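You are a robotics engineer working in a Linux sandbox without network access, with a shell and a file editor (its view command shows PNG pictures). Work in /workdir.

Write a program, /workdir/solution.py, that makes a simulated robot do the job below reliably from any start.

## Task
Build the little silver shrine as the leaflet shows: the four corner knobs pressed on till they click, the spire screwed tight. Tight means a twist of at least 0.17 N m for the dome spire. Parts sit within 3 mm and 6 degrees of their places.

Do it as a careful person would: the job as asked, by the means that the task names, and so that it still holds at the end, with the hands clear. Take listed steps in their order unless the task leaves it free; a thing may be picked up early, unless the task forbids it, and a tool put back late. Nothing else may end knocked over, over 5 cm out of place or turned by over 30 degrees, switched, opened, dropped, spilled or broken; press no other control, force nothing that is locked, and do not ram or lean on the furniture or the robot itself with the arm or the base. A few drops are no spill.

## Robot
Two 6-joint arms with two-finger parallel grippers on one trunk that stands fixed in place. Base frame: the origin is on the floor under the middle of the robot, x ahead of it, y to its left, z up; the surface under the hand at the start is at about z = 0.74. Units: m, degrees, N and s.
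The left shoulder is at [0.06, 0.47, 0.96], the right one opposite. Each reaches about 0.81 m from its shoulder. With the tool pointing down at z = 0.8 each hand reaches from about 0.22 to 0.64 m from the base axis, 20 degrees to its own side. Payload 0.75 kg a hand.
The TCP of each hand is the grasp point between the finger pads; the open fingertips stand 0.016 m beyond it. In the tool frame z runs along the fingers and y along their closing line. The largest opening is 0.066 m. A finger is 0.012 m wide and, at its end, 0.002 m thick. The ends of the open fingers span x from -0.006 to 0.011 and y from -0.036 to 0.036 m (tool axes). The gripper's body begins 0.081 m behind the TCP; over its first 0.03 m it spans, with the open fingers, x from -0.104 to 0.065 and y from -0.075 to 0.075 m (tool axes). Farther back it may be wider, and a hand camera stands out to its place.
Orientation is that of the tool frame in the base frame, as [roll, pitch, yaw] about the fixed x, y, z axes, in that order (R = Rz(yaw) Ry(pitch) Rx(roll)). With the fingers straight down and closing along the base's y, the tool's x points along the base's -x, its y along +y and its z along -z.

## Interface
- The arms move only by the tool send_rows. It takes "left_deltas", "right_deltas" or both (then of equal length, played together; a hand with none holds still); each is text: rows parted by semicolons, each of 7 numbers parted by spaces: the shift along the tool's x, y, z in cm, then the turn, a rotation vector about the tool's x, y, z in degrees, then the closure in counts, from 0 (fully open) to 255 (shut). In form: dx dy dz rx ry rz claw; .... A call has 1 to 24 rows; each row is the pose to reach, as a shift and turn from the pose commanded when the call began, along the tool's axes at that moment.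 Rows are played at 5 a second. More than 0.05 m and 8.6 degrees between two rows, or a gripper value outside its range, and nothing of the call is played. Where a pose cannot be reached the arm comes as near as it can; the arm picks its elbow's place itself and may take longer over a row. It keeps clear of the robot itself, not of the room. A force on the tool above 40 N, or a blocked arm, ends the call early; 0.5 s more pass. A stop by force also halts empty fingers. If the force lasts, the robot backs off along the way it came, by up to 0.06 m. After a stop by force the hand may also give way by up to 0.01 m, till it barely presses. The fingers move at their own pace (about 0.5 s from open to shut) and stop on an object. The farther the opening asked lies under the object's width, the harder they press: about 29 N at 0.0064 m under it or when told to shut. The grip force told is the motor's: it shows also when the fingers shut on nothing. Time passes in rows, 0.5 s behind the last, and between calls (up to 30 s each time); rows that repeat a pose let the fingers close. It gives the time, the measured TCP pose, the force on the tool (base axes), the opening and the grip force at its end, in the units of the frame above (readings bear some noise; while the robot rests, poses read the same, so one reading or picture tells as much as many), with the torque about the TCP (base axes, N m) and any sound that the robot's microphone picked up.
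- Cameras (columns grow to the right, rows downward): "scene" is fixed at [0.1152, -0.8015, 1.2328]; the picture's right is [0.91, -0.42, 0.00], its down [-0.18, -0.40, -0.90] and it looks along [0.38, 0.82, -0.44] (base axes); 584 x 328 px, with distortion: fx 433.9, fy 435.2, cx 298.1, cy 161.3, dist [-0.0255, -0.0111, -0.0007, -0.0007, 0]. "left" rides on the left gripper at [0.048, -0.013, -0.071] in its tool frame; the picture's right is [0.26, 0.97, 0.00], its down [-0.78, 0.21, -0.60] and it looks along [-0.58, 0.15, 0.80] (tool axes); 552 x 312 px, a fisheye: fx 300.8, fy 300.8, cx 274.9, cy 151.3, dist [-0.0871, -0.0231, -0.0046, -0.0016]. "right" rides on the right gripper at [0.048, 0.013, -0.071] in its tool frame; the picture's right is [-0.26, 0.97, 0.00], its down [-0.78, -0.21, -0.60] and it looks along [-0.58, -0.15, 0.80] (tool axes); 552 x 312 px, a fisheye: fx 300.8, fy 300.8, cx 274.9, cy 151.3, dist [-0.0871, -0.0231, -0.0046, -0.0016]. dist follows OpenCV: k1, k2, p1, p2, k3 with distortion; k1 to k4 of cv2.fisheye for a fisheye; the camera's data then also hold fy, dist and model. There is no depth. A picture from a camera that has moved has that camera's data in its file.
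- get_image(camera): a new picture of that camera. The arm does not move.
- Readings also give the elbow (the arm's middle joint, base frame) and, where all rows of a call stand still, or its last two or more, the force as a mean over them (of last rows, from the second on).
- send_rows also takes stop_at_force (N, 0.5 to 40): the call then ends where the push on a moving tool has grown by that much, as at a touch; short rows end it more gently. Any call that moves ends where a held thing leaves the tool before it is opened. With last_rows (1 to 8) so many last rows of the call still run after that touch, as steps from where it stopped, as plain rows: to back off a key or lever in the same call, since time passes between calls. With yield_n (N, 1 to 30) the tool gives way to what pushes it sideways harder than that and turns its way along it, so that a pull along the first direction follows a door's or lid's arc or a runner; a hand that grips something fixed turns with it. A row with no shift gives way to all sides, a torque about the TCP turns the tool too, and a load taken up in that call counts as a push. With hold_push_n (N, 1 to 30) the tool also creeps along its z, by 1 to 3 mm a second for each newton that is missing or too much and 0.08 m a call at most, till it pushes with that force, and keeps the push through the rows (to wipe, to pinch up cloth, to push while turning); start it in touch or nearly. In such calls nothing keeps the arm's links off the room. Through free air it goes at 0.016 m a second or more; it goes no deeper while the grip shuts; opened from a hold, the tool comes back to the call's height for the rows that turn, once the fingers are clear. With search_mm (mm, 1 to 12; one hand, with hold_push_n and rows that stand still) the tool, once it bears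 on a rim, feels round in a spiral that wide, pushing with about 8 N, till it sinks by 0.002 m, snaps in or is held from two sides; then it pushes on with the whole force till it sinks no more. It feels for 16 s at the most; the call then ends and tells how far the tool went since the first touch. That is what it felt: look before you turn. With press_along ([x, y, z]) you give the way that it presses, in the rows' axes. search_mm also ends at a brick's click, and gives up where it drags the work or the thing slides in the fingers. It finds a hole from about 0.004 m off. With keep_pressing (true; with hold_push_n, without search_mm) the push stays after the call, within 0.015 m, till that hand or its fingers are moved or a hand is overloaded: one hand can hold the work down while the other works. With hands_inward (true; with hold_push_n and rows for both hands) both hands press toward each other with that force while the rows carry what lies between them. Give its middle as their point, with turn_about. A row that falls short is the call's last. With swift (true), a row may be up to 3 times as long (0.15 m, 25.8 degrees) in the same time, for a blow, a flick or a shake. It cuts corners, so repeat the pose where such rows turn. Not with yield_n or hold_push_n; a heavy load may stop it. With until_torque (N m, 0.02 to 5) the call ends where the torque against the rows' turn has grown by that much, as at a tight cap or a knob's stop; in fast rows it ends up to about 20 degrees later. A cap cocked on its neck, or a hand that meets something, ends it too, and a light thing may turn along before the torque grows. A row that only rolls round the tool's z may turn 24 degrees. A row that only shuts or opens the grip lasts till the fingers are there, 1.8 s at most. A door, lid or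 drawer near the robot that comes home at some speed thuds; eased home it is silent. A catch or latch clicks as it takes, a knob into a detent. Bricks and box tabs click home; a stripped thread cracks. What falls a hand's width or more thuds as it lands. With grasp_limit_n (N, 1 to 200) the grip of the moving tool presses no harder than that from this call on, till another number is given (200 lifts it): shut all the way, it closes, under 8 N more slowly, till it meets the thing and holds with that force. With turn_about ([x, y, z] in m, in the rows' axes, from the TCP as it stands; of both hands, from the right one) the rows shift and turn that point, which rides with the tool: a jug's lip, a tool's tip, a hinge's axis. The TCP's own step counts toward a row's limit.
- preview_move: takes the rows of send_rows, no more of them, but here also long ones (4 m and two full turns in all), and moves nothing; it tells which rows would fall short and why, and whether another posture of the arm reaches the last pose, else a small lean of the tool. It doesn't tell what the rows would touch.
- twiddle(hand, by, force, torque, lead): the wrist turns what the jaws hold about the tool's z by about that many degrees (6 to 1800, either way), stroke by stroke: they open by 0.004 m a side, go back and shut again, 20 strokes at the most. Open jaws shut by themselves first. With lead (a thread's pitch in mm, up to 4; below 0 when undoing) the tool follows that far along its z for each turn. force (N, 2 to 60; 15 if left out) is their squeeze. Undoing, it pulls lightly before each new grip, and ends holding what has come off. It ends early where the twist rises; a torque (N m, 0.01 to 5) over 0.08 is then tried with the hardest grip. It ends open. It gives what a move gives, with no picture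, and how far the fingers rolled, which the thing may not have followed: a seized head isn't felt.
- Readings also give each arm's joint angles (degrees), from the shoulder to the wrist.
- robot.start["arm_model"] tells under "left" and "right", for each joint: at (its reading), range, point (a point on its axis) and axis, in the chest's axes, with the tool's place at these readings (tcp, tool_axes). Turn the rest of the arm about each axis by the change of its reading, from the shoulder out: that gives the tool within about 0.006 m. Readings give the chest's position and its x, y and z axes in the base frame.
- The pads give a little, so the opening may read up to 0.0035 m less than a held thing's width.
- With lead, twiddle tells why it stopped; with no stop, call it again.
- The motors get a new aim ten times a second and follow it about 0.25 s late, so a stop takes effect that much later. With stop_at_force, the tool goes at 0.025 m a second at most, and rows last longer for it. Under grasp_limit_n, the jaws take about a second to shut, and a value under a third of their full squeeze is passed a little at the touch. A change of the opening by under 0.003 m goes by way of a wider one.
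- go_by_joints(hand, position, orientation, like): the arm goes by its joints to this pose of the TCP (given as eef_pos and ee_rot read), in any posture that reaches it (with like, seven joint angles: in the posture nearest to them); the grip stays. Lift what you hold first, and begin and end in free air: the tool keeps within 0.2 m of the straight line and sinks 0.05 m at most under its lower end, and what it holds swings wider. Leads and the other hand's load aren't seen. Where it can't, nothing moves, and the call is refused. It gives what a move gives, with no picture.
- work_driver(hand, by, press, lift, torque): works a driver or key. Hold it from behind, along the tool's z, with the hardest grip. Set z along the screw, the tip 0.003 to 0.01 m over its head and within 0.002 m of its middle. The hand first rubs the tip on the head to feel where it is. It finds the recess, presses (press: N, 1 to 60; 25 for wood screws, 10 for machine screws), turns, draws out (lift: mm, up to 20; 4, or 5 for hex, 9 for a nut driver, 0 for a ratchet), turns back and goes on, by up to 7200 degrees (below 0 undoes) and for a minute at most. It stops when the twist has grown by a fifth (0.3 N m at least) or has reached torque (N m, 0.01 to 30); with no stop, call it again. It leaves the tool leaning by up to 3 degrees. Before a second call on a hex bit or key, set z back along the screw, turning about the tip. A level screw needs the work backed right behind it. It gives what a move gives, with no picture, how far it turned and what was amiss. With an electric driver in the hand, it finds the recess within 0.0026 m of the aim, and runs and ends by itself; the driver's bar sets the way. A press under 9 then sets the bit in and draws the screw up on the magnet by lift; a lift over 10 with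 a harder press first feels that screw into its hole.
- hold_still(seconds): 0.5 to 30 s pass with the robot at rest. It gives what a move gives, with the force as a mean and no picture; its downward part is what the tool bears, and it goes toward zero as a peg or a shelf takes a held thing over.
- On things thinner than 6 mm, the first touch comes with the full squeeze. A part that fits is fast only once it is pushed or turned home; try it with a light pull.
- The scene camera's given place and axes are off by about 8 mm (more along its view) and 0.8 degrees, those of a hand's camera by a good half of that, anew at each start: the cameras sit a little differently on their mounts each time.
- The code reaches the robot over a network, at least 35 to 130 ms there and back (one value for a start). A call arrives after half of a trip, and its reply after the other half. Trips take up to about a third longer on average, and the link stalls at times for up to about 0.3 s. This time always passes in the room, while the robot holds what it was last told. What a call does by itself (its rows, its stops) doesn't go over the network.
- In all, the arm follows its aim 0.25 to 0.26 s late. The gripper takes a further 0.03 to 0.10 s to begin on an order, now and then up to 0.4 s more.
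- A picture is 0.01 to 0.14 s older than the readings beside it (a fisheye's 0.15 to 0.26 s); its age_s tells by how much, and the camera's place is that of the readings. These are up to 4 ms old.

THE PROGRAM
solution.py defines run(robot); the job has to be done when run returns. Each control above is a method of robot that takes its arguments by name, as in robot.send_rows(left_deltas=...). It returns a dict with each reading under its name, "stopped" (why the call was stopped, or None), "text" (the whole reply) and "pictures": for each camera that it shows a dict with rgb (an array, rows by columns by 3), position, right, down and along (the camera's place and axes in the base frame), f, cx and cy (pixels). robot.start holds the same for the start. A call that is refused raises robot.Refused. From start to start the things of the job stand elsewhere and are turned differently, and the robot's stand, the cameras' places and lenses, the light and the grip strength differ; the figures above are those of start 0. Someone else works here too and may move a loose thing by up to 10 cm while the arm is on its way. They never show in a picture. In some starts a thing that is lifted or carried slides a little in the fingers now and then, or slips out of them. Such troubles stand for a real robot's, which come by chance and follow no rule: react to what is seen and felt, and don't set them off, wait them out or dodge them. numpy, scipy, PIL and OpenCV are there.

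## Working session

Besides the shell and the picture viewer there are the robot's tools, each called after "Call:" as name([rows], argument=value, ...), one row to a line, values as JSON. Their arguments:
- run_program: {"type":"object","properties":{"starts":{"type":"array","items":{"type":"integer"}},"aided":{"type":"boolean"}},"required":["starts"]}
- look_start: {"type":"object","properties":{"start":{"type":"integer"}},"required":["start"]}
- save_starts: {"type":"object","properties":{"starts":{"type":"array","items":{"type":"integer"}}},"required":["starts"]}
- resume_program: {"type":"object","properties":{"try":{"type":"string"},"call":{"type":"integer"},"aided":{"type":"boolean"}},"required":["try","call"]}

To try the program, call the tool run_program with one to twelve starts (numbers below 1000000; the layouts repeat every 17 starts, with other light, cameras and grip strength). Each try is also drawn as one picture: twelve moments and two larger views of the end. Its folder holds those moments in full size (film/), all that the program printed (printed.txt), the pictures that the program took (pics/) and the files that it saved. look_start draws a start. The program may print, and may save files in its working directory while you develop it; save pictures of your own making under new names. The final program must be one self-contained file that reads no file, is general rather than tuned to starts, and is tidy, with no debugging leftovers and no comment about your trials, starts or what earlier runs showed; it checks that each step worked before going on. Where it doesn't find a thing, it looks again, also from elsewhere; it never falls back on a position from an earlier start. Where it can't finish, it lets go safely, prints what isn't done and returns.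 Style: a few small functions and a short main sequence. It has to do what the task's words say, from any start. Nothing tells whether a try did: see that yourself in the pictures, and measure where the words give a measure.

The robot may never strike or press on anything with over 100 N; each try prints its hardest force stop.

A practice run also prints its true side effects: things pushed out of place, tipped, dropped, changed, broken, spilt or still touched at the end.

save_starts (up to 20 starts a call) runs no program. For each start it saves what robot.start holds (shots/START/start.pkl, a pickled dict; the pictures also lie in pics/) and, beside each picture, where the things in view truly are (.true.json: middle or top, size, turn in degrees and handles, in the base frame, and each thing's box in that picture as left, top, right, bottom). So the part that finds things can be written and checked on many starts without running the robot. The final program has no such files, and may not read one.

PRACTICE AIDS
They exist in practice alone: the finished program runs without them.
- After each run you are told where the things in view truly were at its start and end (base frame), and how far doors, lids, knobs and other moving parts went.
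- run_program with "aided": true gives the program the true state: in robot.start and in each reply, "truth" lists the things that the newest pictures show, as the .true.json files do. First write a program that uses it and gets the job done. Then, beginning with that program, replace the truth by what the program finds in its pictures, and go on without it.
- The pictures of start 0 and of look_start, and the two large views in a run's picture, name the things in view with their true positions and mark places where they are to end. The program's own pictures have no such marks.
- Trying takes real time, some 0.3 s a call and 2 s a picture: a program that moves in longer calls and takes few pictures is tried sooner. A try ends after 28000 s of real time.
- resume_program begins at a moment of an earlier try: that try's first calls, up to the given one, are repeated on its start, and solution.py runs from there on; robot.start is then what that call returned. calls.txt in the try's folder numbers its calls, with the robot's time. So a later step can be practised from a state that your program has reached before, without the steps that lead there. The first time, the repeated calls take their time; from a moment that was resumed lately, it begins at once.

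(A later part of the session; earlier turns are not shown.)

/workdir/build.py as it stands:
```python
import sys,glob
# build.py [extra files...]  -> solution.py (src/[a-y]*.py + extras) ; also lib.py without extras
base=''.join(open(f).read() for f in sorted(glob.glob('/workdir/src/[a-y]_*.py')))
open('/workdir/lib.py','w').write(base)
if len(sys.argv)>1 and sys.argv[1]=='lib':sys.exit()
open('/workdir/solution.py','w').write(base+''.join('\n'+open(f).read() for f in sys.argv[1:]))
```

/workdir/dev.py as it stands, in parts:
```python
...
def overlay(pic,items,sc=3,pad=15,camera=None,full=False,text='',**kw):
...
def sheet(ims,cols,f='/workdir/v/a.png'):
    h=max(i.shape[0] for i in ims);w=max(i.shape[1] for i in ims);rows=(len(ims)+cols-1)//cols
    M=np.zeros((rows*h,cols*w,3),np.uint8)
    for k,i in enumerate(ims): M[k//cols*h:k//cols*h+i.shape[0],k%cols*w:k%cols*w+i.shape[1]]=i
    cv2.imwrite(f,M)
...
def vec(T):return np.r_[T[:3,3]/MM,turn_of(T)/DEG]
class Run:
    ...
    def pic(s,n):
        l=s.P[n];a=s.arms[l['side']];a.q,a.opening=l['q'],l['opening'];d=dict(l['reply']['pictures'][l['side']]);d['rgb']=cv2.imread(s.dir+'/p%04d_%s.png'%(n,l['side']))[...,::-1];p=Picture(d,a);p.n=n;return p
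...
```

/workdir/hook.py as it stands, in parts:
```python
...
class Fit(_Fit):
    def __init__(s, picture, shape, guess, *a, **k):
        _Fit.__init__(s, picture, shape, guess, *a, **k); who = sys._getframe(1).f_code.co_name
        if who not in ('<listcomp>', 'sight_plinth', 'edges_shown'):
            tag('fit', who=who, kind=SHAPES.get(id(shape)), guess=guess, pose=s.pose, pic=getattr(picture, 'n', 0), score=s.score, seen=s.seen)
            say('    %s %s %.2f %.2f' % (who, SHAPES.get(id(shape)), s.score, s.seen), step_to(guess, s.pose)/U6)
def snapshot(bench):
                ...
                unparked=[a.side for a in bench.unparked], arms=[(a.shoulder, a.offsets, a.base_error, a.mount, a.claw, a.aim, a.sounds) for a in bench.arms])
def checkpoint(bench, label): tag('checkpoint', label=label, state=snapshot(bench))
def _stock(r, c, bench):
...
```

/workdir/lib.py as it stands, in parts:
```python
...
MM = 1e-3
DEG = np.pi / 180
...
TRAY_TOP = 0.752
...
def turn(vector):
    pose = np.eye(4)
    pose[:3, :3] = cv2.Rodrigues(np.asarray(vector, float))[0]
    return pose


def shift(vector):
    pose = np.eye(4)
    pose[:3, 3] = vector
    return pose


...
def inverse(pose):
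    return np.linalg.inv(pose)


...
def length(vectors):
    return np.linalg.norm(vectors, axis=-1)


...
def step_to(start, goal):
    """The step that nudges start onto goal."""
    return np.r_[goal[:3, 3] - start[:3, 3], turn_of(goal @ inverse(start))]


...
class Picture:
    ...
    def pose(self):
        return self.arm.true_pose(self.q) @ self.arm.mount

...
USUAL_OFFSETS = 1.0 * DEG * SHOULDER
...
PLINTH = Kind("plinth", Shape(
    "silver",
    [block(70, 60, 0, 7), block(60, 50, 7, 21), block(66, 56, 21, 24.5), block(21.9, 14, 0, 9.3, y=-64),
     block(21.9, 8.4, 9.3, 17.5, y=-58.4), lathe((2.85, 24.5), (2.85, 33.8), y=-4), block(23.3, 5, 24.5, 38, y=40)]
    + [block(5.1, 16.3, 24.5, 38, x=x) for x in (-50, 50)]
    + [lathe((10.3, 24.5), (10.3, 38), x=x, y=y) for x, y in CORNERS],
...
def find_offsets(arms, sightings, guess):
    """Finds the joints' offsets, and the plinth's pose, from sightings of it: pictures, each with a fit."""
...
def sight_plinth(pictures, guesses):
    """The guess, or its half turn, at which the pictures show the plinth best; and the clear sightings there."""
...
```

```bash
cd /workdir && python3 build.py; grep -n -A3 "STOCK" runs/027_start100/dev.txt | cut -c1-220; awk '/== roof/{f=1} f' runs/027_start100/dev.txt | grep -v "^\[[0-9]*\]    [a-z ]* \[0\.[0-9]*, " | cut -c1-200 | head -60; grep "straddled\|shut" runs/027_start100/dev.txt | cut -c1-160
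```

```text
9:[80] STOCK t=126 cpu 20 16 board [ 302.5 -519.   616.   118.5] easel [  0.15 690.42] [-401.    24.5]
10-[80]    right [-0.87  1.06  0.35  1.5   0.81 -5.3 ] [ 0.03 -0.4  18.99] [-2.58 -0.54  4.63  0.06 -0.14  0.02]
11-[80]    left [ 0.65 -0.01 -0.26 -1.78  2.97 -2.06] [-0.02  0.39  2.81] [-2.5   3.17  3.5  -0.37  0.14 -0.06]
12-[80]    plinth [0.535, -0.202, 0.771] tilt 0 yaw 14 built
--
35:[166] STOCK t=272 cpu 21 16 board [ 304.  -519.   619.   118.5] easel [  0.17 697.44] [-405.5   30.5]
36-[166]    right [-0.87  1.06  0.35  1.5   0.81 -5.3 ] [ 0.03 -0.4  18.99] [-2.58 -0.54  4.63  0.06 -0.14  0.02]
37-[166]    left [ 0.65 -0.01 -0.26 -1.78  2.97 -2.06] [-0.02  0.39  2.81] [-2.5   3.17  3.5  -0.37  0.14 -0.06]
38-[166]    plinth [0.464, -0.205, 0.771] tilt 0 yaw 22 built
--
347:[580] STOCK t=820 cpu 14 16 board [ 301.  -520.5  619.   118.5] easel [  0.19 700.67] [-407.   29.]
348-[580]    right [-0.87  1.06  0.35  1.5   0.81 -5.3 ] [ 0.03 -0.4  18.99] [-2.58 -0.54  4.63  0.06 -0.14  0.02]
349-[580]    left [ 0.65 -0.01 -0.26 -1.78  2.97 -2.06] [-0.02  0.39  2.81] [-2.5   3.17  3.5  -0.37  0.14 -0.06]
350-[580]    plinth [0.463, -0.209, 0.772] tilt 0 yaw 22 built
[488] == roof right onto plinth from [498. -11. 752.] to [ 458. -199.  877.] cost 4.4 skew 0 lean 24/24 t=691 cpu 0
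[491]     see_base plinth 0.88 0.10 [ 0.77  1.73 -0.2   0.23  0.13  0.66]
[494]     fit_from roof 0.82 0.72 [-0.42 -0.9   0.98 -0.54 -0.15  2.65]
[494]     fit_from roof 0.82 0.72 [-0.42 -0.9   0.98 -0.54 -0.15  2.65]
[494]   loose [0.497, -0.011, 0.787] TRUE [0.5, -0.011, 0.787] y-80.0 t0
[516]   straddled [0.92 0.2  5.68]
[516] !! in take_hold Trouble('something is in the way of the fingers at the roof')
[516] LET GO
[580]   plinth [ 459.96 -200.48  753.01    0.25    0.08   21.77] [0.5  0.57 0.51 0.5 ]
[580] STOCK t=820 cpu 14 16 board [ 301.  -520.5  619.   118.5] easel [  0.19 700.67] [-407.   29.]
[580]    right [-0.87  1.06  0.35  1.5   0.81 -5.3 ] [ 0.03 -0.4  18.99] [-2.58 -0.54  4.63  0.06 -0.14  0.02]
[580]    left [ 0.65 -0.01 -0.26 -1.78  2.97 -2.06] [-0.02  0.39  2.81] [-2.5   3.17  3.5  -0.37  0.14 -0.06]
[580] == roof right onto plinth from [496. -11. 752.] to [ 460. -201.  877.] cost 4.5 skew 0 lean 24/24 t=820 cpu 0
[585]     see_base plinth 0.89 0.11 [-1.23  2.05 -0.17  0.13  0.25  0.6 ]
[588]     fit_from roof 0.86 0.69 [ 0.78 -0.83  1.12 -0.44 -0.07  2.84]
[588]     fit_from roof 0.86 0.69 [ 0.78 -0.83  1.12 -0.44 -0.07  2.84]
[588]   loose [0.497, -0.011, 0.788] TRUE [0.5, -0.011, 0.787] y-80.0 t0
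[610]   straddled [2.2  2.14 6.65]
[610] !! in take_hold Trouble('something is in the way of the fingers at the roof')
[610] LET GO
[612] END t=879
[93]   straddled [1.38 1.01 2.07]
[94]   shut 7.6 [ 1.74  0.51  2.16 -0.09  0.28  0.05] [-4.8 -4.1  0.4]
[181]   straddled [1.1  1.03 3.23]
[182]   shut 40.4 [ 0.64  0.77  3.25 -0.3  -0.25 -0.07] [-1.7 -2.5  0.1]
[215]   straddled [-0.01 -0.24 -0.74]
[216]   shut 2.6 [-0.1  -0.08 -0.75 -0.32  0.66 -0.  ] [-0.7  0.7  0.4]
[259]   straddled [ 1.24 -0.1  -1.05]
[260]   shut 2.3 [ 0.67  0.68 -0.86 -0.48  0.18  0.02] [7.  2.1 0.7]
[303]   straddled [ 2.8  -0.01  1.61]
[304]   shut 2.4 [ 0.03 -0.23  1.4  -0.19  0.52  0.01] [4.8 0.4 4.8]
[343]   straddled [ 1.55 -0.35 -0.19]
[344]   shut 13.6 [ 2.   -0.21  0.05 -0.24  0.71  0.17] [-3.4 -0.8 -0.2]
[384]   straddled [ 0.38  0.19 -0.96]
[385]   shut 13.9 [ 0.78  0.14 -0.92 -0.19  1.14  0.25] [ 0.6  0.3 -0.3]
[427]   straddled [ 1.42 -0.09  1.31]
[428]   shut 14.0 [ 1.91  0.1   1.45 -0.29  1.11  0.76] [-2.2  0.   0.4]
[465]   straddled [-0.02  0.2  -1.85]
[466]   shut 14.2 [ 0.56  0.35 -1.72 -0.53  1.01  0.54] [-3.6 -1.7  1. ]
[516]   straddled [0.92 0.2  5.68]
[610]   straddled [2.2  2.14 6.65]
```

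```bash
cd /workdir && grep -A2 "STOCK" runs/027_start101/dev.txt | cut -c1-220 | head -3; grep -i "spire" runs/027_start101/dev.txt | grep -v "fit_from" | cut -c1-200 | head -30; awk '/== spire/{f=1} f' runs/027_start101/dev.txt | grep fit_from | sort -k4 -r -n | head -12
```

```text
[75] STOCK t=113 cpu 22 16 board [ 302.5 -525.   620.5  112.5] easel [  0.02 638.82] [-440.     0.5]
[75]    right [-0.56  0.69 -0.44 -2.    2.81 -0.22] [0.52 0.04 2.66] [ 1.55  0.22 -4.28 -0.13  0.07 -0.12]
[75]    left [-0.8   0.35 -0.27  0.36 -1.16  4.35] [-0.5  -0.01  4.72] [ 2.28 -1.78 -2.18 -0.09 -0.24  0.12]
[75]    spire [0.292, 0.105, 0.777] tilt 0 yaw 0 
[643] == spire right onto roof from [292. 105. 752.] to [ 398. -175.  939.] cost 6.6 skew 0 lean 16/16 t=872 cpu 0
[646] == spire left down from [292.  97. 761.] to [370. -17. 752.] cost 24.9 skew 0 lean 48/50 t=879 cpu 4
[651] == spire right onto roof from [295. 112. 752.] to [ 398. -175.  939.] cost 8.1 skew 0 lean 16/16 t=898 cpu 0
[655] == spire left down from [288. 100. 761.] to [370. -17. 766.] cost 1617.3 skew 0 lean 54/47 t=909 cpu 4
[660] !! in see_loose Trouble('the spire is not where it was')
[724]    spire [0.292, 0.108, 0.777] tilt 0 yaw 0 
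[724] == spire right onto roof from [292. 108. 752.] to [ 398. -175.  939.] cost 7.3 skew 0 lean 16/16 t=1020 cpu 0
[729] !! in see_loose Trouble('the spire is not where it was')
[793]    spire [0.292, 0.103, 0.777] tilt 0 yaw 0 
[793] == spire right onto roof from [292. 103. 752.] to [ 398. -175.  939.] cost 6.8 skew 0 lean 16/16 t=1126 cpu 1
[798] !! in see_loose Trouble('the spire is not where it was')
[655]     fit_from spire 0.62 1.00 [ -0.04  -1.01  -2.67  -0.02   0.02 -12.04]
[646]     fit_from spire 0.60 1.00 [  2.01   5.59   0.48   0.01  -0.   -11.04]
[651]     fit_from spire 0.57 1.00 [-1.81  2.6  -3.04 -0.45 -0.12  0.16]
[798]     fit_from spire 0.56 1.00 [ 1.82  2.23 -0.16  0.   -0.   -4.84]
[729]     fit_from spire 0.55 1.00 [  1.97   2.62   0.5    0.01  -0.   -11.37]
[660]     fit_from spire 0.55 1.00 [-2.2   3.46 -1.02 -0.03 -0.87 -0.02]
[651]     fit_from spire 0.55 1.00 [-2.62 -0.5  -2.72  0.05 -0.03 -6.94]
[798]     fit_from spire 0.54 1.00 [ 4.9   2.6  -3.65  1.04  0.19  0.43]
[798]     fit_from spire 0.54 1.00 [ 4.9   2.6  -3.65  1.04  0.19  0.43]
[646]     fit_from spire 0.51 1.00 [ 1.54  2.56 -1.04 -0.02  0.01  1.13]
[798]     fit_from spire 0.50 1.00 [ 2.58 -2.06 -1.62  0.76  0.23  0.08]
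[798]     fit_from spire 0.50 1.00 [ 2.58 -2.06 -1.62  0.76  0.23  0.08]
```

```bash
cd /workdir && cat src/i_recognition.py | sed -n 1,160p; sed -n 1,110p src/h_planning.py
```

```text
# ------------------------------------------------------------- recognition
# Pictures are laid flat on the board's plane. There a part shows as the shadow that it would cast from the camera.

CELL = 1.5 * MM
MAP_CORNER = np.array([0.16, -0.66, TRAY_TOP])
MAP = MAP_CORNER + CELL * np.stack(np.meshgrid(np.arange(420), np.arange(680), 0), -1)[:, :, 0]


class Overhead:
    """A picture laid flat: how much each cell counts, and what it is made of."""

    def __init__(self, picture):
        camera = picture.pose
        sight = apply(inverse(camera), MAP)
        pixels = picture.project(sight)
        self.picture, self.eye = picture, camera[:3, 3]
        self.weight = sample(picture.free, pixels) * (sight[..., 2] > 0.35 * length(sight))
        self.weight *= np.minimum(1, 0.33 / length(sight)).astype(np.float32) ** 3
        self.made_of = {name: sample(picture.made_of[name], pixels).astype(np.uint8)
                        for name in ("gold", "silver", "felt")}

    def cells(self, points):
        scale = (self.eye[2] - TRAY_TOP) / np.maximum(self.eye[2] - points[..., 2:], 0.05)
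        return (self.eye + (points - self.eye) * scale - MAP_CORNER)[..., :2] / CELL

    def weight_at(self, point):
        return cut(self.weight, self.cells(point).astype(int) - 10, (21, 21)).mean()

    def raised(self, layer, height):
        """A layer as it lies on a plane at that height."""
        origin, across = self.cells(MAP[[0, 0], [0, 1]] + (height - TRAY_TOP) * Z)
        mapping = np.c_[(across[0] - origin[0]) * np.eye(2), origin]
        return cv2.warpAffine(layer, mapping, layer.shape[::-1], flags=cv2.WARP_INVERSE_MAP | cv2.INTER_LINEAR)

    def shadow(self, solids, pose, margin=4):
        """The cells that the solids cover, as a small picture, and where its corner lies."""
        outlines = [self.cells(apply(pose, points)) for points in solids]
        low, high = np.vstack(outlines).min(0).astype(int) - margin, np.vstack(outlines).max(0).astype(int) + margin
        covered = np.zeros((high - low + 2)[::-1], np.uint8)
        for outline in outlines:
            cv2.fillConvexPoly(covered, cv2.convexHull((16 * (outline - low)).astype(np.int32)), 1, shift=4)
        return covered, low

    def support(self, kind, pose, reach):
        """For each sideways step of a part, how well its shadow is filled and left bare around, and the weight."""
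        covered, low = self.shadow(kind.showing, pose)
        border = cv2.dilate(covered, np.ones((7, 7), np.uint8)) - covered
        pattern = (covered / covered.sum() - border / border.sum()).astype(np.float32)
        material, weight = (cut(layer, low - reach, np.add(pattern.shape, 2 * reach))
                            for layer in (self.made_of[kind.shape.colour], self.weight))
        return (cv2.matchTemplate((material / np.float32(127.5) - 1) * weight, pattern, cv2.TM_CCORR),
                (abs(pattern) * weight[reach:-reach, reach:-reach]).sum())

    def explain(self, part):
        """Takes a known part's shadow out of the evidence."""
        covered, low = self.shadow(part.kind.shape.solids, part.pose)
        self.weight *= 1 - cut(cv2.dilate(covered, np.ones((3, 3), np.uint8)), -low, self.weight.shape)


def cut(image, corner, shape):
    """A piece of an image, with zeros where it reaches beyond."""
    return cv2.warpAffine(image, np.c_[np.eye(2), -corner], (int(shape[1]), int(shape[0])), flags=cv2.INTER_NEAREST)


def mosaic(views, material, height):
    """The share of the views that show the material, for each cell of a plane at that height."""
    weight = sum(view.raised(view.weight, height) for view in views)
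    return sum(view.raised(view.made_of[material] * view.weight, height) for view in views) / 255 / (weight + 0.15)


def blobs(views, kind, count):
    """The places with most of the kind's material in a patch of its size."""
    radius = kind.high[0] / CELL
    share = mosaic(views, kind.shape.colour, TRAY_TOP + kind.waist)
    patches = cv2.GaussianBlur(share, (0, 0), radius * 0.6) - cv2.GaussianBlur(share, (0, 0), radius * 1.2)
    peaks = (patches >= cv2.dilate(patches, np.ones((int(radius) * 2 + 1,) * 2))) & (patches > 0.03)
    return MAP[peaks][np.argsort(-patches[peaks])[:count]]


def rests(bench, kind, place):
    """The ways in which a part may rest with its middle over a place: upright, lying or tipped off the board.

    The squat dome only comes to lie after a fall.
    """
    yaws = [0] if kind.round else np.arange(0, 360 if kind is PLINTH else 180, 7.5) * DEG
    tilts = [np.eye(4)]
    if kind is not DOME or DOME in bench.fumbled:
        tilts += [turn(yaw * Z) @ turn(tilt * Y) for tilt in kind.lying for yaw in np.arange(0, 360, 20) * DEG]
    if kind in (SEAT, DOME, ROOF):
        beyond = np.r_[place[:2] - bench.board[1], bench.board[0] - place[:2]]
        if -6 * MM < beyond.max() < 1.2 * kind.high[0]:
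            edge = (Y, -X, -Y, X)[beyond.argmax()]
            tilts += [turn(tilt * DEG * edge) for tilt in ((7,) if kind is ROOF else (15, 25, 35))]
    for tilt in tilts:
        for yaw in yaws:
            yield bench.dropped(kind, shift(place) @ tilt @ turn(yaw * Z) @ shift(-kind.waist * Z))


def best_rest(views, bench, kind, place, reach, apart=False):
    """The best (score, pose) for a part near a place; with apart, each view may be off by itself."""
    views = [view for view in views if view.weight_at(place) > 0.1]
    reach, best = int(reach / CELL), (0, None)
    for pose in rests(bench, kind, place) if views else ():
        scores, counts = zip(*(view.support(kind, pose, reach) for view in views))
        total = sum(scores)
        score = (sum(each.max() for each in scores) if apart else total.max()) / (sum(counts) + 0.3)
        if score > best[0]:
            row, column = np.unravel_index(total.argmax(), total.shape)
            best = score, shift(CELL * np.array([column - reach, row - reach, 0])) @ pose
    return best


def edges_shown(views, kind, pose):
    """The share of a part's edges that the nearest pictures show."""
    near = sorted(views, key=lambda view: -view.weight_at(apply(pose, kind.waist * Z)))[:6]
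    fits = [Fit(view.picture, kind.shape, pose, slack(3, 3, 1, 2, 2, 4), 8) for view in near]
    return sum(fit.score * fit.seen for fit in fits) / (sum(fit.seen for fit in fits) + 0.3)


def recognise(views, bench, kinds):
    """Finds a part for each of the kinds, where the views show one."""
    found = []
    for kind in (kind for kind in LARGEST_FIRST if kind in kinds):
        rough = [best_rest(views, bench, kind, place, 0.01 + 0.3 * kind.high[0]) for place in blobs(views, kind, 14)]
        fine = [best_rest(views, bench, kind, apply(pose, kind.waist * Z), 0.005)
                for score, pose in rough if score > 0.27]
        rated = [(score * edges_shown(views, kind, pose), Part(kind, pose)) for score, pose in fine if score > 0.27]
        for score, part in sorted(rated, key=lambda entry: -entry[0]):
            wanted = sum(other.kind is kind for other in found) < kinds.count(kind)
            if wanted and score > 0.16 and all(other.gap(part.middle) > 5 * MM for other in found):
                found.append(part)
                for view in views:
                    view.explain(part)
    return found


def largest_patch(mask):
    opened = cv2.morphologyEx(mask.astype(np.uint8), cv2.MORPH_OPEN, np.ones((5, 5)))
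    _, labels, stats, _ = cv2.connectedComponentsWithStats(opened)
    if len(stats) < 2:
        raise Trouble("the board and the leaflet were not found")
    return labels == 1 + stats[1:, cv2.CC_STAT_AREA].argmax()


def find_furniture(views, bench):
    """Finds the board by its felt, unless some of that is hidden, and the easel's foot by the leaflet behind it."""
    felt = MAP[largest_patch(mosaic(views, "felt", TRAY_TOP) > 0.7)][:, :2]
    board = np.percentile(felt, [0.3, 99.7], axis=0) + np.array([[-1], [1]]) * BOARD_RIM
    now, before = (abs(high - low - BOARD_SIZE).sum() for low, high in (board, bench.board))
    if now > before + 0.02:
        return
    bench.board = board
    leaflet = largest_patch((mosaic(views, "silver", TRAY_TOP) > 0.6) & (MAP[..., 0] > bench.board[1, 0] + 0.005))
    rows = np.flatnonzero(leaflet.any(1))
    x, y, _ = MAP[rows, leaflet[rows].argmax(1)].T
    middle = slice(len(rows) // 4, -len(rows) // 4)
    bench.easel = np.polyfit(y[middle], x[middle], 1)
    bench.easel_ends = y[x < np.polyval(bench.easel, y) + 0.015][[0, -1]] + [-0.005, 0.005]


# ---------------------------------------------------------------- planning

SPINS = [turn(k * 15 * DEG * Z) for k in range(24)]
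LEANS = [0] + [sign * lean * DEG for lean in (8, 16, 24, 31, 37, 43, 48, 54, 62, 76, 90) for sign in (1, -1)]
SKEWS = [0] + [sign * skew * DEG for skew in (3, 6, 10, 14, 18, 22, 26) for sign in (1, -1)]
PAD_X = 2.5 * MM
HOVER = 0.045
END_ON = 0.8
SELF_RIGHTING = 38 * DEG
STROKE, FLAT = 88 * DEG, 36 * DEG
TIGHT, WRIST_FRICTION = 0.17, 0.04
RELAY_COST = 12
FARTHEST_PLINTH = 0.525

Move = namedtuple("Move", "cost arm part grasp goal")
Goal = namedtuple("Goal", "pose cost base", defaults=(0, None))
NO_MOVE = Move(np.inf, None, None, None, None)


class Grasp:
    """A way to hold a part: the tool's pose in the part's frame, and the point between the pads in the tool's.

    For more reach the fingers may come at a plate askew (entry); it lies flat between them once it is lifted.
    """

    def __init__(self, kind, tool, pads, skew=0.0, cost=0.0):
        self.kind, self.tool, self.pads, self.skew, self.cost = kind, tool, pads, skew, cost
        self.point = apply(tool, pads)
        self.entry = tool @ shift(pads) @ turn(skew * X) @ shift(-pads)
        self.wide, self.ajar = (min(kind.width + extra, FULL_OPENING) for extra in (16 * MM, 8 * MM))

    def spun(self, spin):
        return Grasp(self.kind, spin @ self.tool, self.pads, self.skew)

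    def fits(self, opening):
        """Whether shut fingers at this opening have the part between them."""
        return max(1.2 * MM, self.kind.width - 5 * MM) < opening < self.kind.width + 2 * MM + 0.025 * abs(self.skew)


def grasps(kind, most_lean):
    """The grasps of a kind, the plainest first, apart from their spin about the part's axis."""
    for skew in SKEWS if kind.flat else [0]:
        for lean in (lean for lean in LEANS if abs(lean) <= min(most_lean, 54 * DEG if kind.flat else np.pi)):
            point = (kind.grip_height * Z + 12 * MM * np.sin(lean) * kind.flat * X
                     - 4 * MM * np.sin(lean) ** 2 * (kind in (KNOB, SPIRE)) * Z)
            for depth in (13.5,) if kind is KNOB and abs(lean) <= kind.lean else (10, 13.5):
                pads = np.array([PAD_X, 0, depth * MM])
                yield Grasp(kind, shift(point) @ turn((np.pi + lean) * Y) @ shift(-pads), pads, skew,
                            (lean / (16 * DEG)) ** 2 + 2 * abs(skew) / DEG + 2 * (depth > 10))


def pose_cost(bench, arm, tool, opening, points, rise, level=0.0, strain=1):
    """How awkward it is to come down to this pose from so high, with that strain on a stretched arm."""
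    if tool[2, 2] > -0.55:
        return np.inf
    room = min(arm.room(tool), arm.room(raised(tool, rise)), arm.room(backed(tool, 0.025)))
    if room < 0:
        return np.inf
    gaps, height = bench.gaps(arm, tool, opening, points, level)
    if min(gaps.min() - 2 * MM, height - 0.5 * MM) < -bench.leeway:
        return np.inf
    if tool[2, 2] > -cos(20 * DEG):
        gaps = min(gaps, bench.gaps(arm, backed(tool, HOVER), opening, points)[0], key=np.min)
        if gaps.min() - 2 * MM < -bench.leeway:
            return np.inf
    crowding = 3 * np.log1p((np.clip(1 - gaps / (12 * MM), 0, 1) ** 2).sum())
    q = arm.joints_for(tool)
    failed = 12 * sum(length(step_to(tool, grip) / np.repeat([0.02, 12 * DEG], 3)) < 1 for grip in bench.failed_grips)
    return (crowding + failed + max(0, 3 - height / MM) + max(0, 2 - room / (5 * DEG)) ** 2 + (q[5] / 3) ** 2
            + strain * (max(0, 60 * DEG - q[2]) / (8 * DEG)) ** 2 + (np.arccos(min(1, -tool[2, 2])) / (25 * DEG)) ** 2)


def put_costs(bench, arm, grasp, goal, points):
    """The cost of setting the part down at the goal, for each spin of the grasp; a base should be in view."""
    kind, costs = grasp.kind, np.full(24, np.inf)
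    level = apply(goal.pose, kind.shape.cloud)[:, 2].min()
    toward = (goal.base.at - goal.pose[:3, 3]) * [1, 1, 0] / 0.06 if goal.base else 0 * Z
    for spin in range(0, 24, 12 if kind.flat else 1):
        tool = goal.pose @ SPINS[spin] @ grasp.tool
        rise = kind.depth + 0.014 if goal.base else 0.025
        unseen = 2 * (length(toward) + toward @ tool[:3, 0])
        costs[spin] = pose_cost(bench, arm, tool, grasp.ajar, points, rise, level) + unseen
    return costs


def plan_move(bench, arm, part, goals, points, most_lean=np.pi):
    """The cheapest way for the arm to take the part to one of the goals; a lying part must not be seen end on."""
    best = NO_MOVE
    for grasp in grasps(part.kind, most_lean):
        if grasp.cost + min(goal.cost for goal in goals) >= best.cost:
            continue
        pick = np.full(24, np.inf)
        for spin in range(0, 24, 12 if part.kind.flat else 1):
            tool = part.pose @ SPINS[spin] @ grasp.entry
            if not (part.lying and abs(part.pose[:3, 2] @ tool[:3, :3] @ arm.sight) > END_ON):
                pick[spin] = grasp.cost + pose_cost(bench, arm, tool, grasp.wide, points, 0.025,
                                                    strain=8 if part.kind is ROOF else 1)
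        for goal in goals:
            if goal.cost + pick.min() < best.cost:
                put = put_costs(bench, arm, grasp, goal, points)
                total = goal.cost + pick + (put.min() if part.kind.round else np.minimum(put, np.roll(put, 12)))
                if total.min() < best.cost:
                    best = Move(total.min(), arm, part, grasp.spun(SPINS[total.argmin()]), goal)
    return best


def surroundings(bench, part):
    """The obstacles that there will be when this part's turn comes."""
```

```bash
cd /workdir && for d in runs/02[0-57]_start*; do f=$d/dev.txt; [ -f $f ] || continue; a=$(grep -m1 "   right \[" $f | sed 's/.*right//' | tr -s ' '); s=$(awk '/== roof/{f=1} f&&/straddled/{print; exit}' $f | sed 's/.*straddled//' | tr -s ' '); l=$(grep -m1 "== roof" $f | sed 's/.*== roof \([a-z]*\).*lean \([0-9/]*\).*/\1 \2/'); echo "${d#runs/} $a | $s $l"; done | cut -c1-190 | awk -F'[][]' '{print $1, "base", $4, "mount", substr($6,1,17), "str", $8, $9}'
```

```text
020_start17   base -0.56 0.55 4.59 mount  6.01 1.62 -6.59  str 0.67 0.05 0.7   left 24/24
020_start19   base  0.38 -0.2 2.67 mount  0.69 -3.93 -2.29 str  0.91 0.42 -0.72  right 31/31
020_start20   base -0.18 0.09 3.54 mount -4.71 -0.9 -2.94  str  0.21 0.25 -1.02  left 24/24
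020_start23   base -0.18 -0.16 4.81 mount  0.88 -2.43 4.97  str  1.12 1.45 -1.17  left 31/31
020_start24   base -0.15 0.4 4.28 mount -1.12 1.83 -4.49  str 1.06 0.09 1.04  left 8/8
020_start26   base -0.09 0.29 2.19 mount -8.77 -1.1 10.85  str  0.73 -0.79 0.94  left 8/8
020_start29   base  0.09 -0.94 5.27 mount -0.08 4.25 -6.24  str -0.24 1.02 -2.14  left 0/0
020_start31   base -0.14 -0.35 4.27 mount -11.97 -0.94 6.54 str  0.51 -2.28 0.03  left 24/24
020_start32   base  0.04 -0.56 4.88 mount -1.73 4.83 1.39 0 str  0.44 0.04 -0.12  right 24/24
020_start33   base 0.4 0.06 3.46 mount -1.03 3.21 -2.56  str  0. 0.37 -1.27  right 37/37
021_start30   base -0.12 -0.68 4.95 mount -0.17 1. -8.16 -0 str -0.18 0.03 -0.03  left 8/8
021_start36   base  0.28 -0.19 2.47 mount  0.31 -1.63 -3.23 str  0.81 0.01 -0.86  right 31/31
021_start39   base -0.49 -0.18 2.95 mount -3.31 -2.96 -4.78 str -0.58 0.61 -1.66  left 8/10
021_start40   base -0.21 0.21 7.73 mount  3.38 1.28 1.95 - str  0.73 0.76 -0.77  left 31/31
021_start41   base -0.06 -0. 5.38 mount  4.74 1.97 -4.19  str  0.46 -0.08 0.43  left 16/16
021_start46   base  0.07 -0.97 3.04 mount -0.15 2.35 7.08 - str  1.1 0.76 -1.96  left 0/0
021_start48   base -0.12 -0.37 5.18 mount  2.16 1.37 -2.27  str -0.56 0.03 -0.46  left 24/24
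021_start50   base 0.39 0.33 2.27 mount -4.38 0.17 7.5 -0 str 1.64 2.67 2.19  right 43/43
021_start52   base 0.2 0.17 3.2  mount -3.24 5.05 0.45 0 str  0.78 -0.78 0.4   left 24/24
021_start55   base -0. 0.12 4.23 mount -2.02 -8.85 -4.22 str 3.4 3.98 1.41  right 31/31
022_start51   base -0.37 -0.49 5.32 mount -3.31 -2.49 0.06  str -0.74 -0.42 -0.38  left 31/31
022_start53   base  0.35 -0.18 2.85 mount -5.24 3.58 3.42 - str 1.14 0.9 0.07  right 31/31
022_start56   base -0.6 -0.01 3.41 mount -3.4 2.42 -2.43 0 str  0.86 -0.11 -0.76  left 8/10
022_start58   base -0.18 0.06 6.07 mount -2.88 -3.84 7.89  str  0.09 0.12 -0.33  left 8/8
022_start60   base -0.18 0.54 3.04 mount -4.41 -1.45 3.33  str -0.48 1.25 -1.39  left 8/8
022_start63   base  0.08 -0.84 5.27 mount -9.06 0.83 8.48 - str 0.15 0.18 0.21  right 31/31
022_start65   base -0.15 -0.39 4.5  mount  5.5 0.82 -9.61 - str 0.81 0.08 0.92  left 24/24
022_start66   base  0.08 -0.43 4.64 mount -7.06 -4.29 2.63  str  2.32 -0.06 -0.8   right 24/24
022_start69   base 0.28 0.08 3.64 mount -1.28 1.21 -0.24  str -0.29 -1.13 0.76  left 24/24
022_start72   base -0. 0.09 3.89 mount -3.91 4.69 4.7 0. str  0.63 0.26 -0.3   right 31/31
023_start64   base -0.17 -0.66 3.57 mount -3.42 -2.36 2.81  str  0.91 -0.42 0.22  left 8/8
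023_start67   base 0.38 0.26 2.69 mount  1.47 -1.72 -6.02 str -0.78 1.15 -1.57  left 37/37
023_start70   base  0.33 -0.1 3.1  mount  4.63 0. -1.93 -0 str 0.79 0.59 1.48  right 31/31
023_start71   base -0.16 0.12 3.69 mount  2.78 -0.9 -11.6  str  0.92 -0.75 -0.69  left 24/24
023_start73   base -0.58 -0.2 3.55 mount -2.46 -1.69 2.52  str  0.77 -1.37 0.02  left 8/8
023_start74   base -0.12 0.03 8.11 mount -7.96 5.47 9.32 0 str  0.73 -0.38 -0.57  left 31/31
023_start75   base -0.12 -0.12 3.53 mount -0.16 1.49 -3.86  str  0.04 -1.54 0.51  left 16/16
023_start82   base -0.15 -0.38 4.22 mount  3. 2.98 -4.85 0. str  2.47 -0.7 -0.52  left 24/24
023_start86   base  0.27 -0.01 3.59 mount -0.56 0.7 -2.01 0 str  1.36 -0.11 -1.   left 24/24
023_start89   base -0.04 0.1 4.03 mount  2.64 -1.91 -2.63 str  1.36 -0.76 0.74  right 31/31
024_start64   base -0.22 -0.31 5.6  mount -3.42 -2.38 2.8 0 str 0.95 0.69 1.12  left 8/8
024_start67   base 0.4 0.25 2.4  mount  1.48 -1.74 -6.03 str  0.65 -0.52 0.88  left 37/37
024_start73   base -0.56 -0.33 3.54 mount -2.47 -1.7 2.53 - str  1.57 -2.11 0.5   left 8/8
024_start74   base -0.09 0.03 8.06 mount -7.98 5.48 9.31 0 str  0.6 -0.28 -1.32  left 31/31
024_start82   base -0.18 -0.35 4.29 mount  3. 3.01 -4.82 0. str  0.6 -1.03 0.69  left 24/24
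024_start86   base 0.28 0.04 3.38 mount -0.58 0.75 -1.99  str  0.84 0.89 -1.13  left 24/24
024_start87   base  0.28 -0.08 3.4  mount  1.61 7.29 0.62 - str  0.98 1.43 -0.29  right 31/31
024_start88   base -0.16 0.13 3.03 mount  3.59 3.21 -2.82  str  1.49 -0.85 0.14  left 24/24
024_start92   base -0.02 -0.17 4.16 mount  5.25 -2.49 -5.75 str  0.14 0.61 -1.6   left 16/16
024_start99   base -0.17 -0.45 4.56 mount -3.43 -3.59 0.59  str  1.58 -1.76 -0.17  left 24/24
025_start44   base -0.17 -0.22 3.11 mount -6. 2.52 2.36 -0. str  
025_start67   base  0.47 -0.01 2.82 mount  1.48 -1.75 -6.03 str  
025_start73   base -0.58 -0.24 3.73 mount -2.46 -1.7 2.53 - str  
025_start74   base -0.1 0.02 7.9  mount -7.97 5.47 9.32 0 str  
025_start86   base  0.29 -0.05 3.58 mount -0.58 0.74 -1.99  str  
025_start92   base -0.28 0.32 3.75 mount  5.25 -2.5 -5.75  str  
027_start100   base  0.03 -0.4 18.99 mount -2.58 -0.54 4.63  str 0.92 0.2 5.68  right 24/24
027_start101   base 0.52 0.04 2.66 mount  1.55 0.22 -4.28  str  2.98 -0.06 0.22  left 37/37
```

```bash
cd /workdir && export OMP_NUM_THREADS=1 && sed -n 40,60p dev.py; head -8 runs/027_start100/dev.txt | cut -c1-250; cat > z1.py <<'E'
import sys;from dev import *
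R=Run(sys.argv[1]);first=[l['n'] for l in R.L if l['call']=='tag' and l['name']=='checkpoint'][1]
ns=[n for n in R.P if n<=int(sys.argv[2])]
for a in R.arms.values(): a.offsets,a.base_error=USUAL_OFFSETS,np.zeros(3)
pics=[R.pic(n) for n in ns]
g=shift([float(sys.argv[3]),float(sys.argv[4]),TRAY_TOP])@turn(float(sys.argv[5])*DEG*Z)
pl,s=sight_plinth(pics,[g]);arms=list(R.arms.values())
for p,f in s: print(p.n,p.arm.side if hasattr(p,'arm') else '', '%.2f %.2f'%(f.score,f.seen),'d %.0f'%(length(p.pose[:3,3]-f.pose[:3,3])/MM),vec(f.pose))
ims=[overlay(p,[(PLINTH.shape,f.pose)],sc=1.5,text='%d %.2f'%(p.n,f.score)) for p,f in s];sheet(ims,5)
seen=[(p,inverse(p.pose)@f.pose) for p,f in s]
pl=find_offsets(arms,s,pl);print(vec(pl))
for a in arms: print(a.side,a.offsets/DEG,a.base_error/MM)
for p,T in seen: print(p.n,step_to(pl,p.pose@T)/np.repeat([MM,DEG],3))
E
python3 z1.py 027_start100 80 .534 -.194 13
```

```text
        for l in s.L:
            if l['call']=='tag':t=l;out.append((l,[]))
            elif l['call']=='get_image' and out:out[-1][1].append(l['n'])
        return out
KINDS={'plinth':PLINTH,'seat':SEAT,'panel':PANEL,'railing':RAILING,'pillar':PILLAR,'roof':ROOF,'knob':KNOB,'dome':DOME,'spire':SPIRE}
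def true_bench(N,upto=None):
    class R: pass
    R.start=pickle.load(open(f'/workdir/shots/{N%17}/start.pkl','rb'));b=Bench(R)
    for t in truth(N):
        k=KINDS[t['name'].split()[-1]];P=shift(t['centre'])@turn(t['yaw']*DEG*Z)@turn(t['tilt']*DEG*Y)@shift(-t['size'][2]/2*Z)
        if k is PLINTH:P=P@shift([0,.009,0])
        b.parts.append(Part(k,P,np.eye(4) if k is PLINTH else None))
    c=np.mean([p.at[:2] for p in b.loose(PILLAR)],0)+[.055,.17];b.board=np.array([c-[.16,.32],c+[.16,.32]]);b.easel=np.array([0,max(c[0]+.185,max(p.at[0] for p in b.parts)+.03)])
    b.holders=[Part(p.kind.holder,p.pose) for p in b.parts if p.kind.holder]
    for k in LEAFLET[:LEAFLET.index(upto)] if upto else ():
        for p,pl in zip(b.loose(k),k.places):p.place=pl;p.pose=b.plinth.pose@pl
    return b
def why(b,arm,tool,opening,points,rise,level=0):
    g,h=b.gaps(tool,opening,points,level)
    return 'tilt %.0f room %.0f %.0f %.0f gap %.1f(easel %.0f robot %.0f) h %.1f cost %.1f'%(np.arccos(-tool[2,2].clip(-1,1))/DEG,arm.room(tool)/DEG,arm.room(raised(tool,rise))/DEG,arm.room(backed(tool,.025))/DEG,g.min()/MM,g[-2*(len(FINGER_CORNERS)*2+len(HAND_CORNERS)):-(len(FINGER_CORNERS)*2+len(HAND_CORNERS))].min()/MM,g[-(len(FINGER_CORNERS)*2+len(HAND_CORNERS)):].min()/MM,h/MM,pose_cost(b,arm,tool,opening,points,rise,level))

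[39]     find_mount None 0.47 1.00 [-0.35 -0.37  2.43 -0.06  0.09 -0.06]
[39]     find_mount None 0.48 1.00 [ 2.73  0.63 -4.51 -0.06  0.14 -0.02]
[39]     find_mount None 0.27 1.00 [ 1.06 -3.78  2.22  0.02  0.05  0.01]
[39]   plinth [ 555.9  -204.69  752.      0.      0.      9.17] [0.64 0.67 0.67 0.56 0.61 0.75 0.83]
[73]     find_mount None 1.00 1.00 [-1.12 -2.73  1.27  0.37 -0.14  0.06]
[73]     find_mount None 1.00 1.00 [ 2.33 -3.65 -3.54  0.36 -0.14  0.05]
[73]     find_mount None 1.00 1.00 [ 5.79 -4.57 -8.35  0.36 -0.14  0.06]
[80]   plinth [ 541.76 -203.23  752.      0.      0.      9.44] [0.64 0.66 0.67 0.59 0.61 0.75 0.83 0.49 0.59 0.71 0.73 0.62 0.46 0.63]
12 right 0.64 1.00 d 486 [ 555.85 -217.8   740.4    -1.     -2.14    9.21]
15 right 0.68 0.96 d 473 [ 559.4  -214.66  739.24   -0.32   -2.2     9.52]
18 right 0.68 0.77 d 427 [ 557.85 -205.26  730.9    -0.38   -2.27    9.68]
21 right 0.62 0.81 d 425 [ 554.85 -206.85  731.83   -0.13   -1.22    9.31]
30 right 0.62 0.84 d 363 [ 537.2  -198.02  739.39   -0.62   -1.62    9.21]
33 right 0.75 1.00 d 369 [ 537.17 -200.21  739.81   -0.89   -1.81    9.23]
36 right 0.82 0.65 d 357 [ 539.66 -201.36  739.27   -1.03   -2.28    9.18]
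43 right 0.68 0.90 d 319 [ 523.76 -169.99  736.93    3.07    0.54   13.39]
47 right 0.78 1.00 d 273 [ 543.49 -181.28  743.24    0.98   -2.61   11.06]
55 left 0.71 1.00 d 520 [ 534.09 -199.9   741.45    0.05   -2.86   11.73]
58 left 0.76 0.67 d 490 [ 534.59 -199.17  742.64    0.58   -2.43   11.61]
64 left 0.73 0.71 d 455 [ 543.1  -217.93  749.34   -6.31   -4.96   12.65]
67 left 0.64 0.97 d 487 [ 539.86 -215.25  747.56   -1.04   -3.51   12.26]
77 left 0.57 0.96 d 321 [ 533.9  -209.42  749.33   -0.24   -3.85   11.03]
80 left 0.63 1.00 d 384 [ 520.04 -214.79  745.16    0.75   -2.73    9.87]
[ 528.44 -192.28  751.66    0.     -0.12   13.86]
right [-0.65  0.4   0.5   1.79  1.3  -5.1 ] [ 0.01 -0.66 13.65]
left [ 0.58 -0.05 -0.08 -1.94  3.   -1.8 ] [0.   0.64 4.48]
12 [-1.43 -0.99  0.67  0.69 -0.52 -0.57]
15 [ 1.81  2.44 -0.51  1.38 -0.47 -0.27]
18 [ 0.77  1.33 -2.37  1.49 -0.69 -0.03]
21 [-2.18 -0.48 -1.25  1.58  0.39 -0.39]
30 [-2.91  1.41 -0.61  0.19  0.51 -0.22]
33 [-2.86 -0.62 -0.27 -0.04  0.28 -0.19]
36 [-0.34 -1.57 -0.91 -0.1  -0.21 -0.24]
43 [-0.15  4.07 -0.37 -0.14  0.05  0.42]
47 [ 2.34 -1.73  2.17 -0.61 -0.59 -0.17]
55 [-2.45  0.63  1.85  0.1  -0.02  0.11]
58 [-1.99  1.37  3.    0.55  0.48 -0.03]
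64 [ 4.6  -3.47 -1.32 -4.76 -3.11  0.96]
67 [ 1.03 -0.76 -3.14  0.23 -0.93  0.47]
77 [ 0.12 -0.18 -1.22  0.3  -0.35  0.12]
80 [-0.02 -0.17  1.1   0.34 -0.66  0.46]
```

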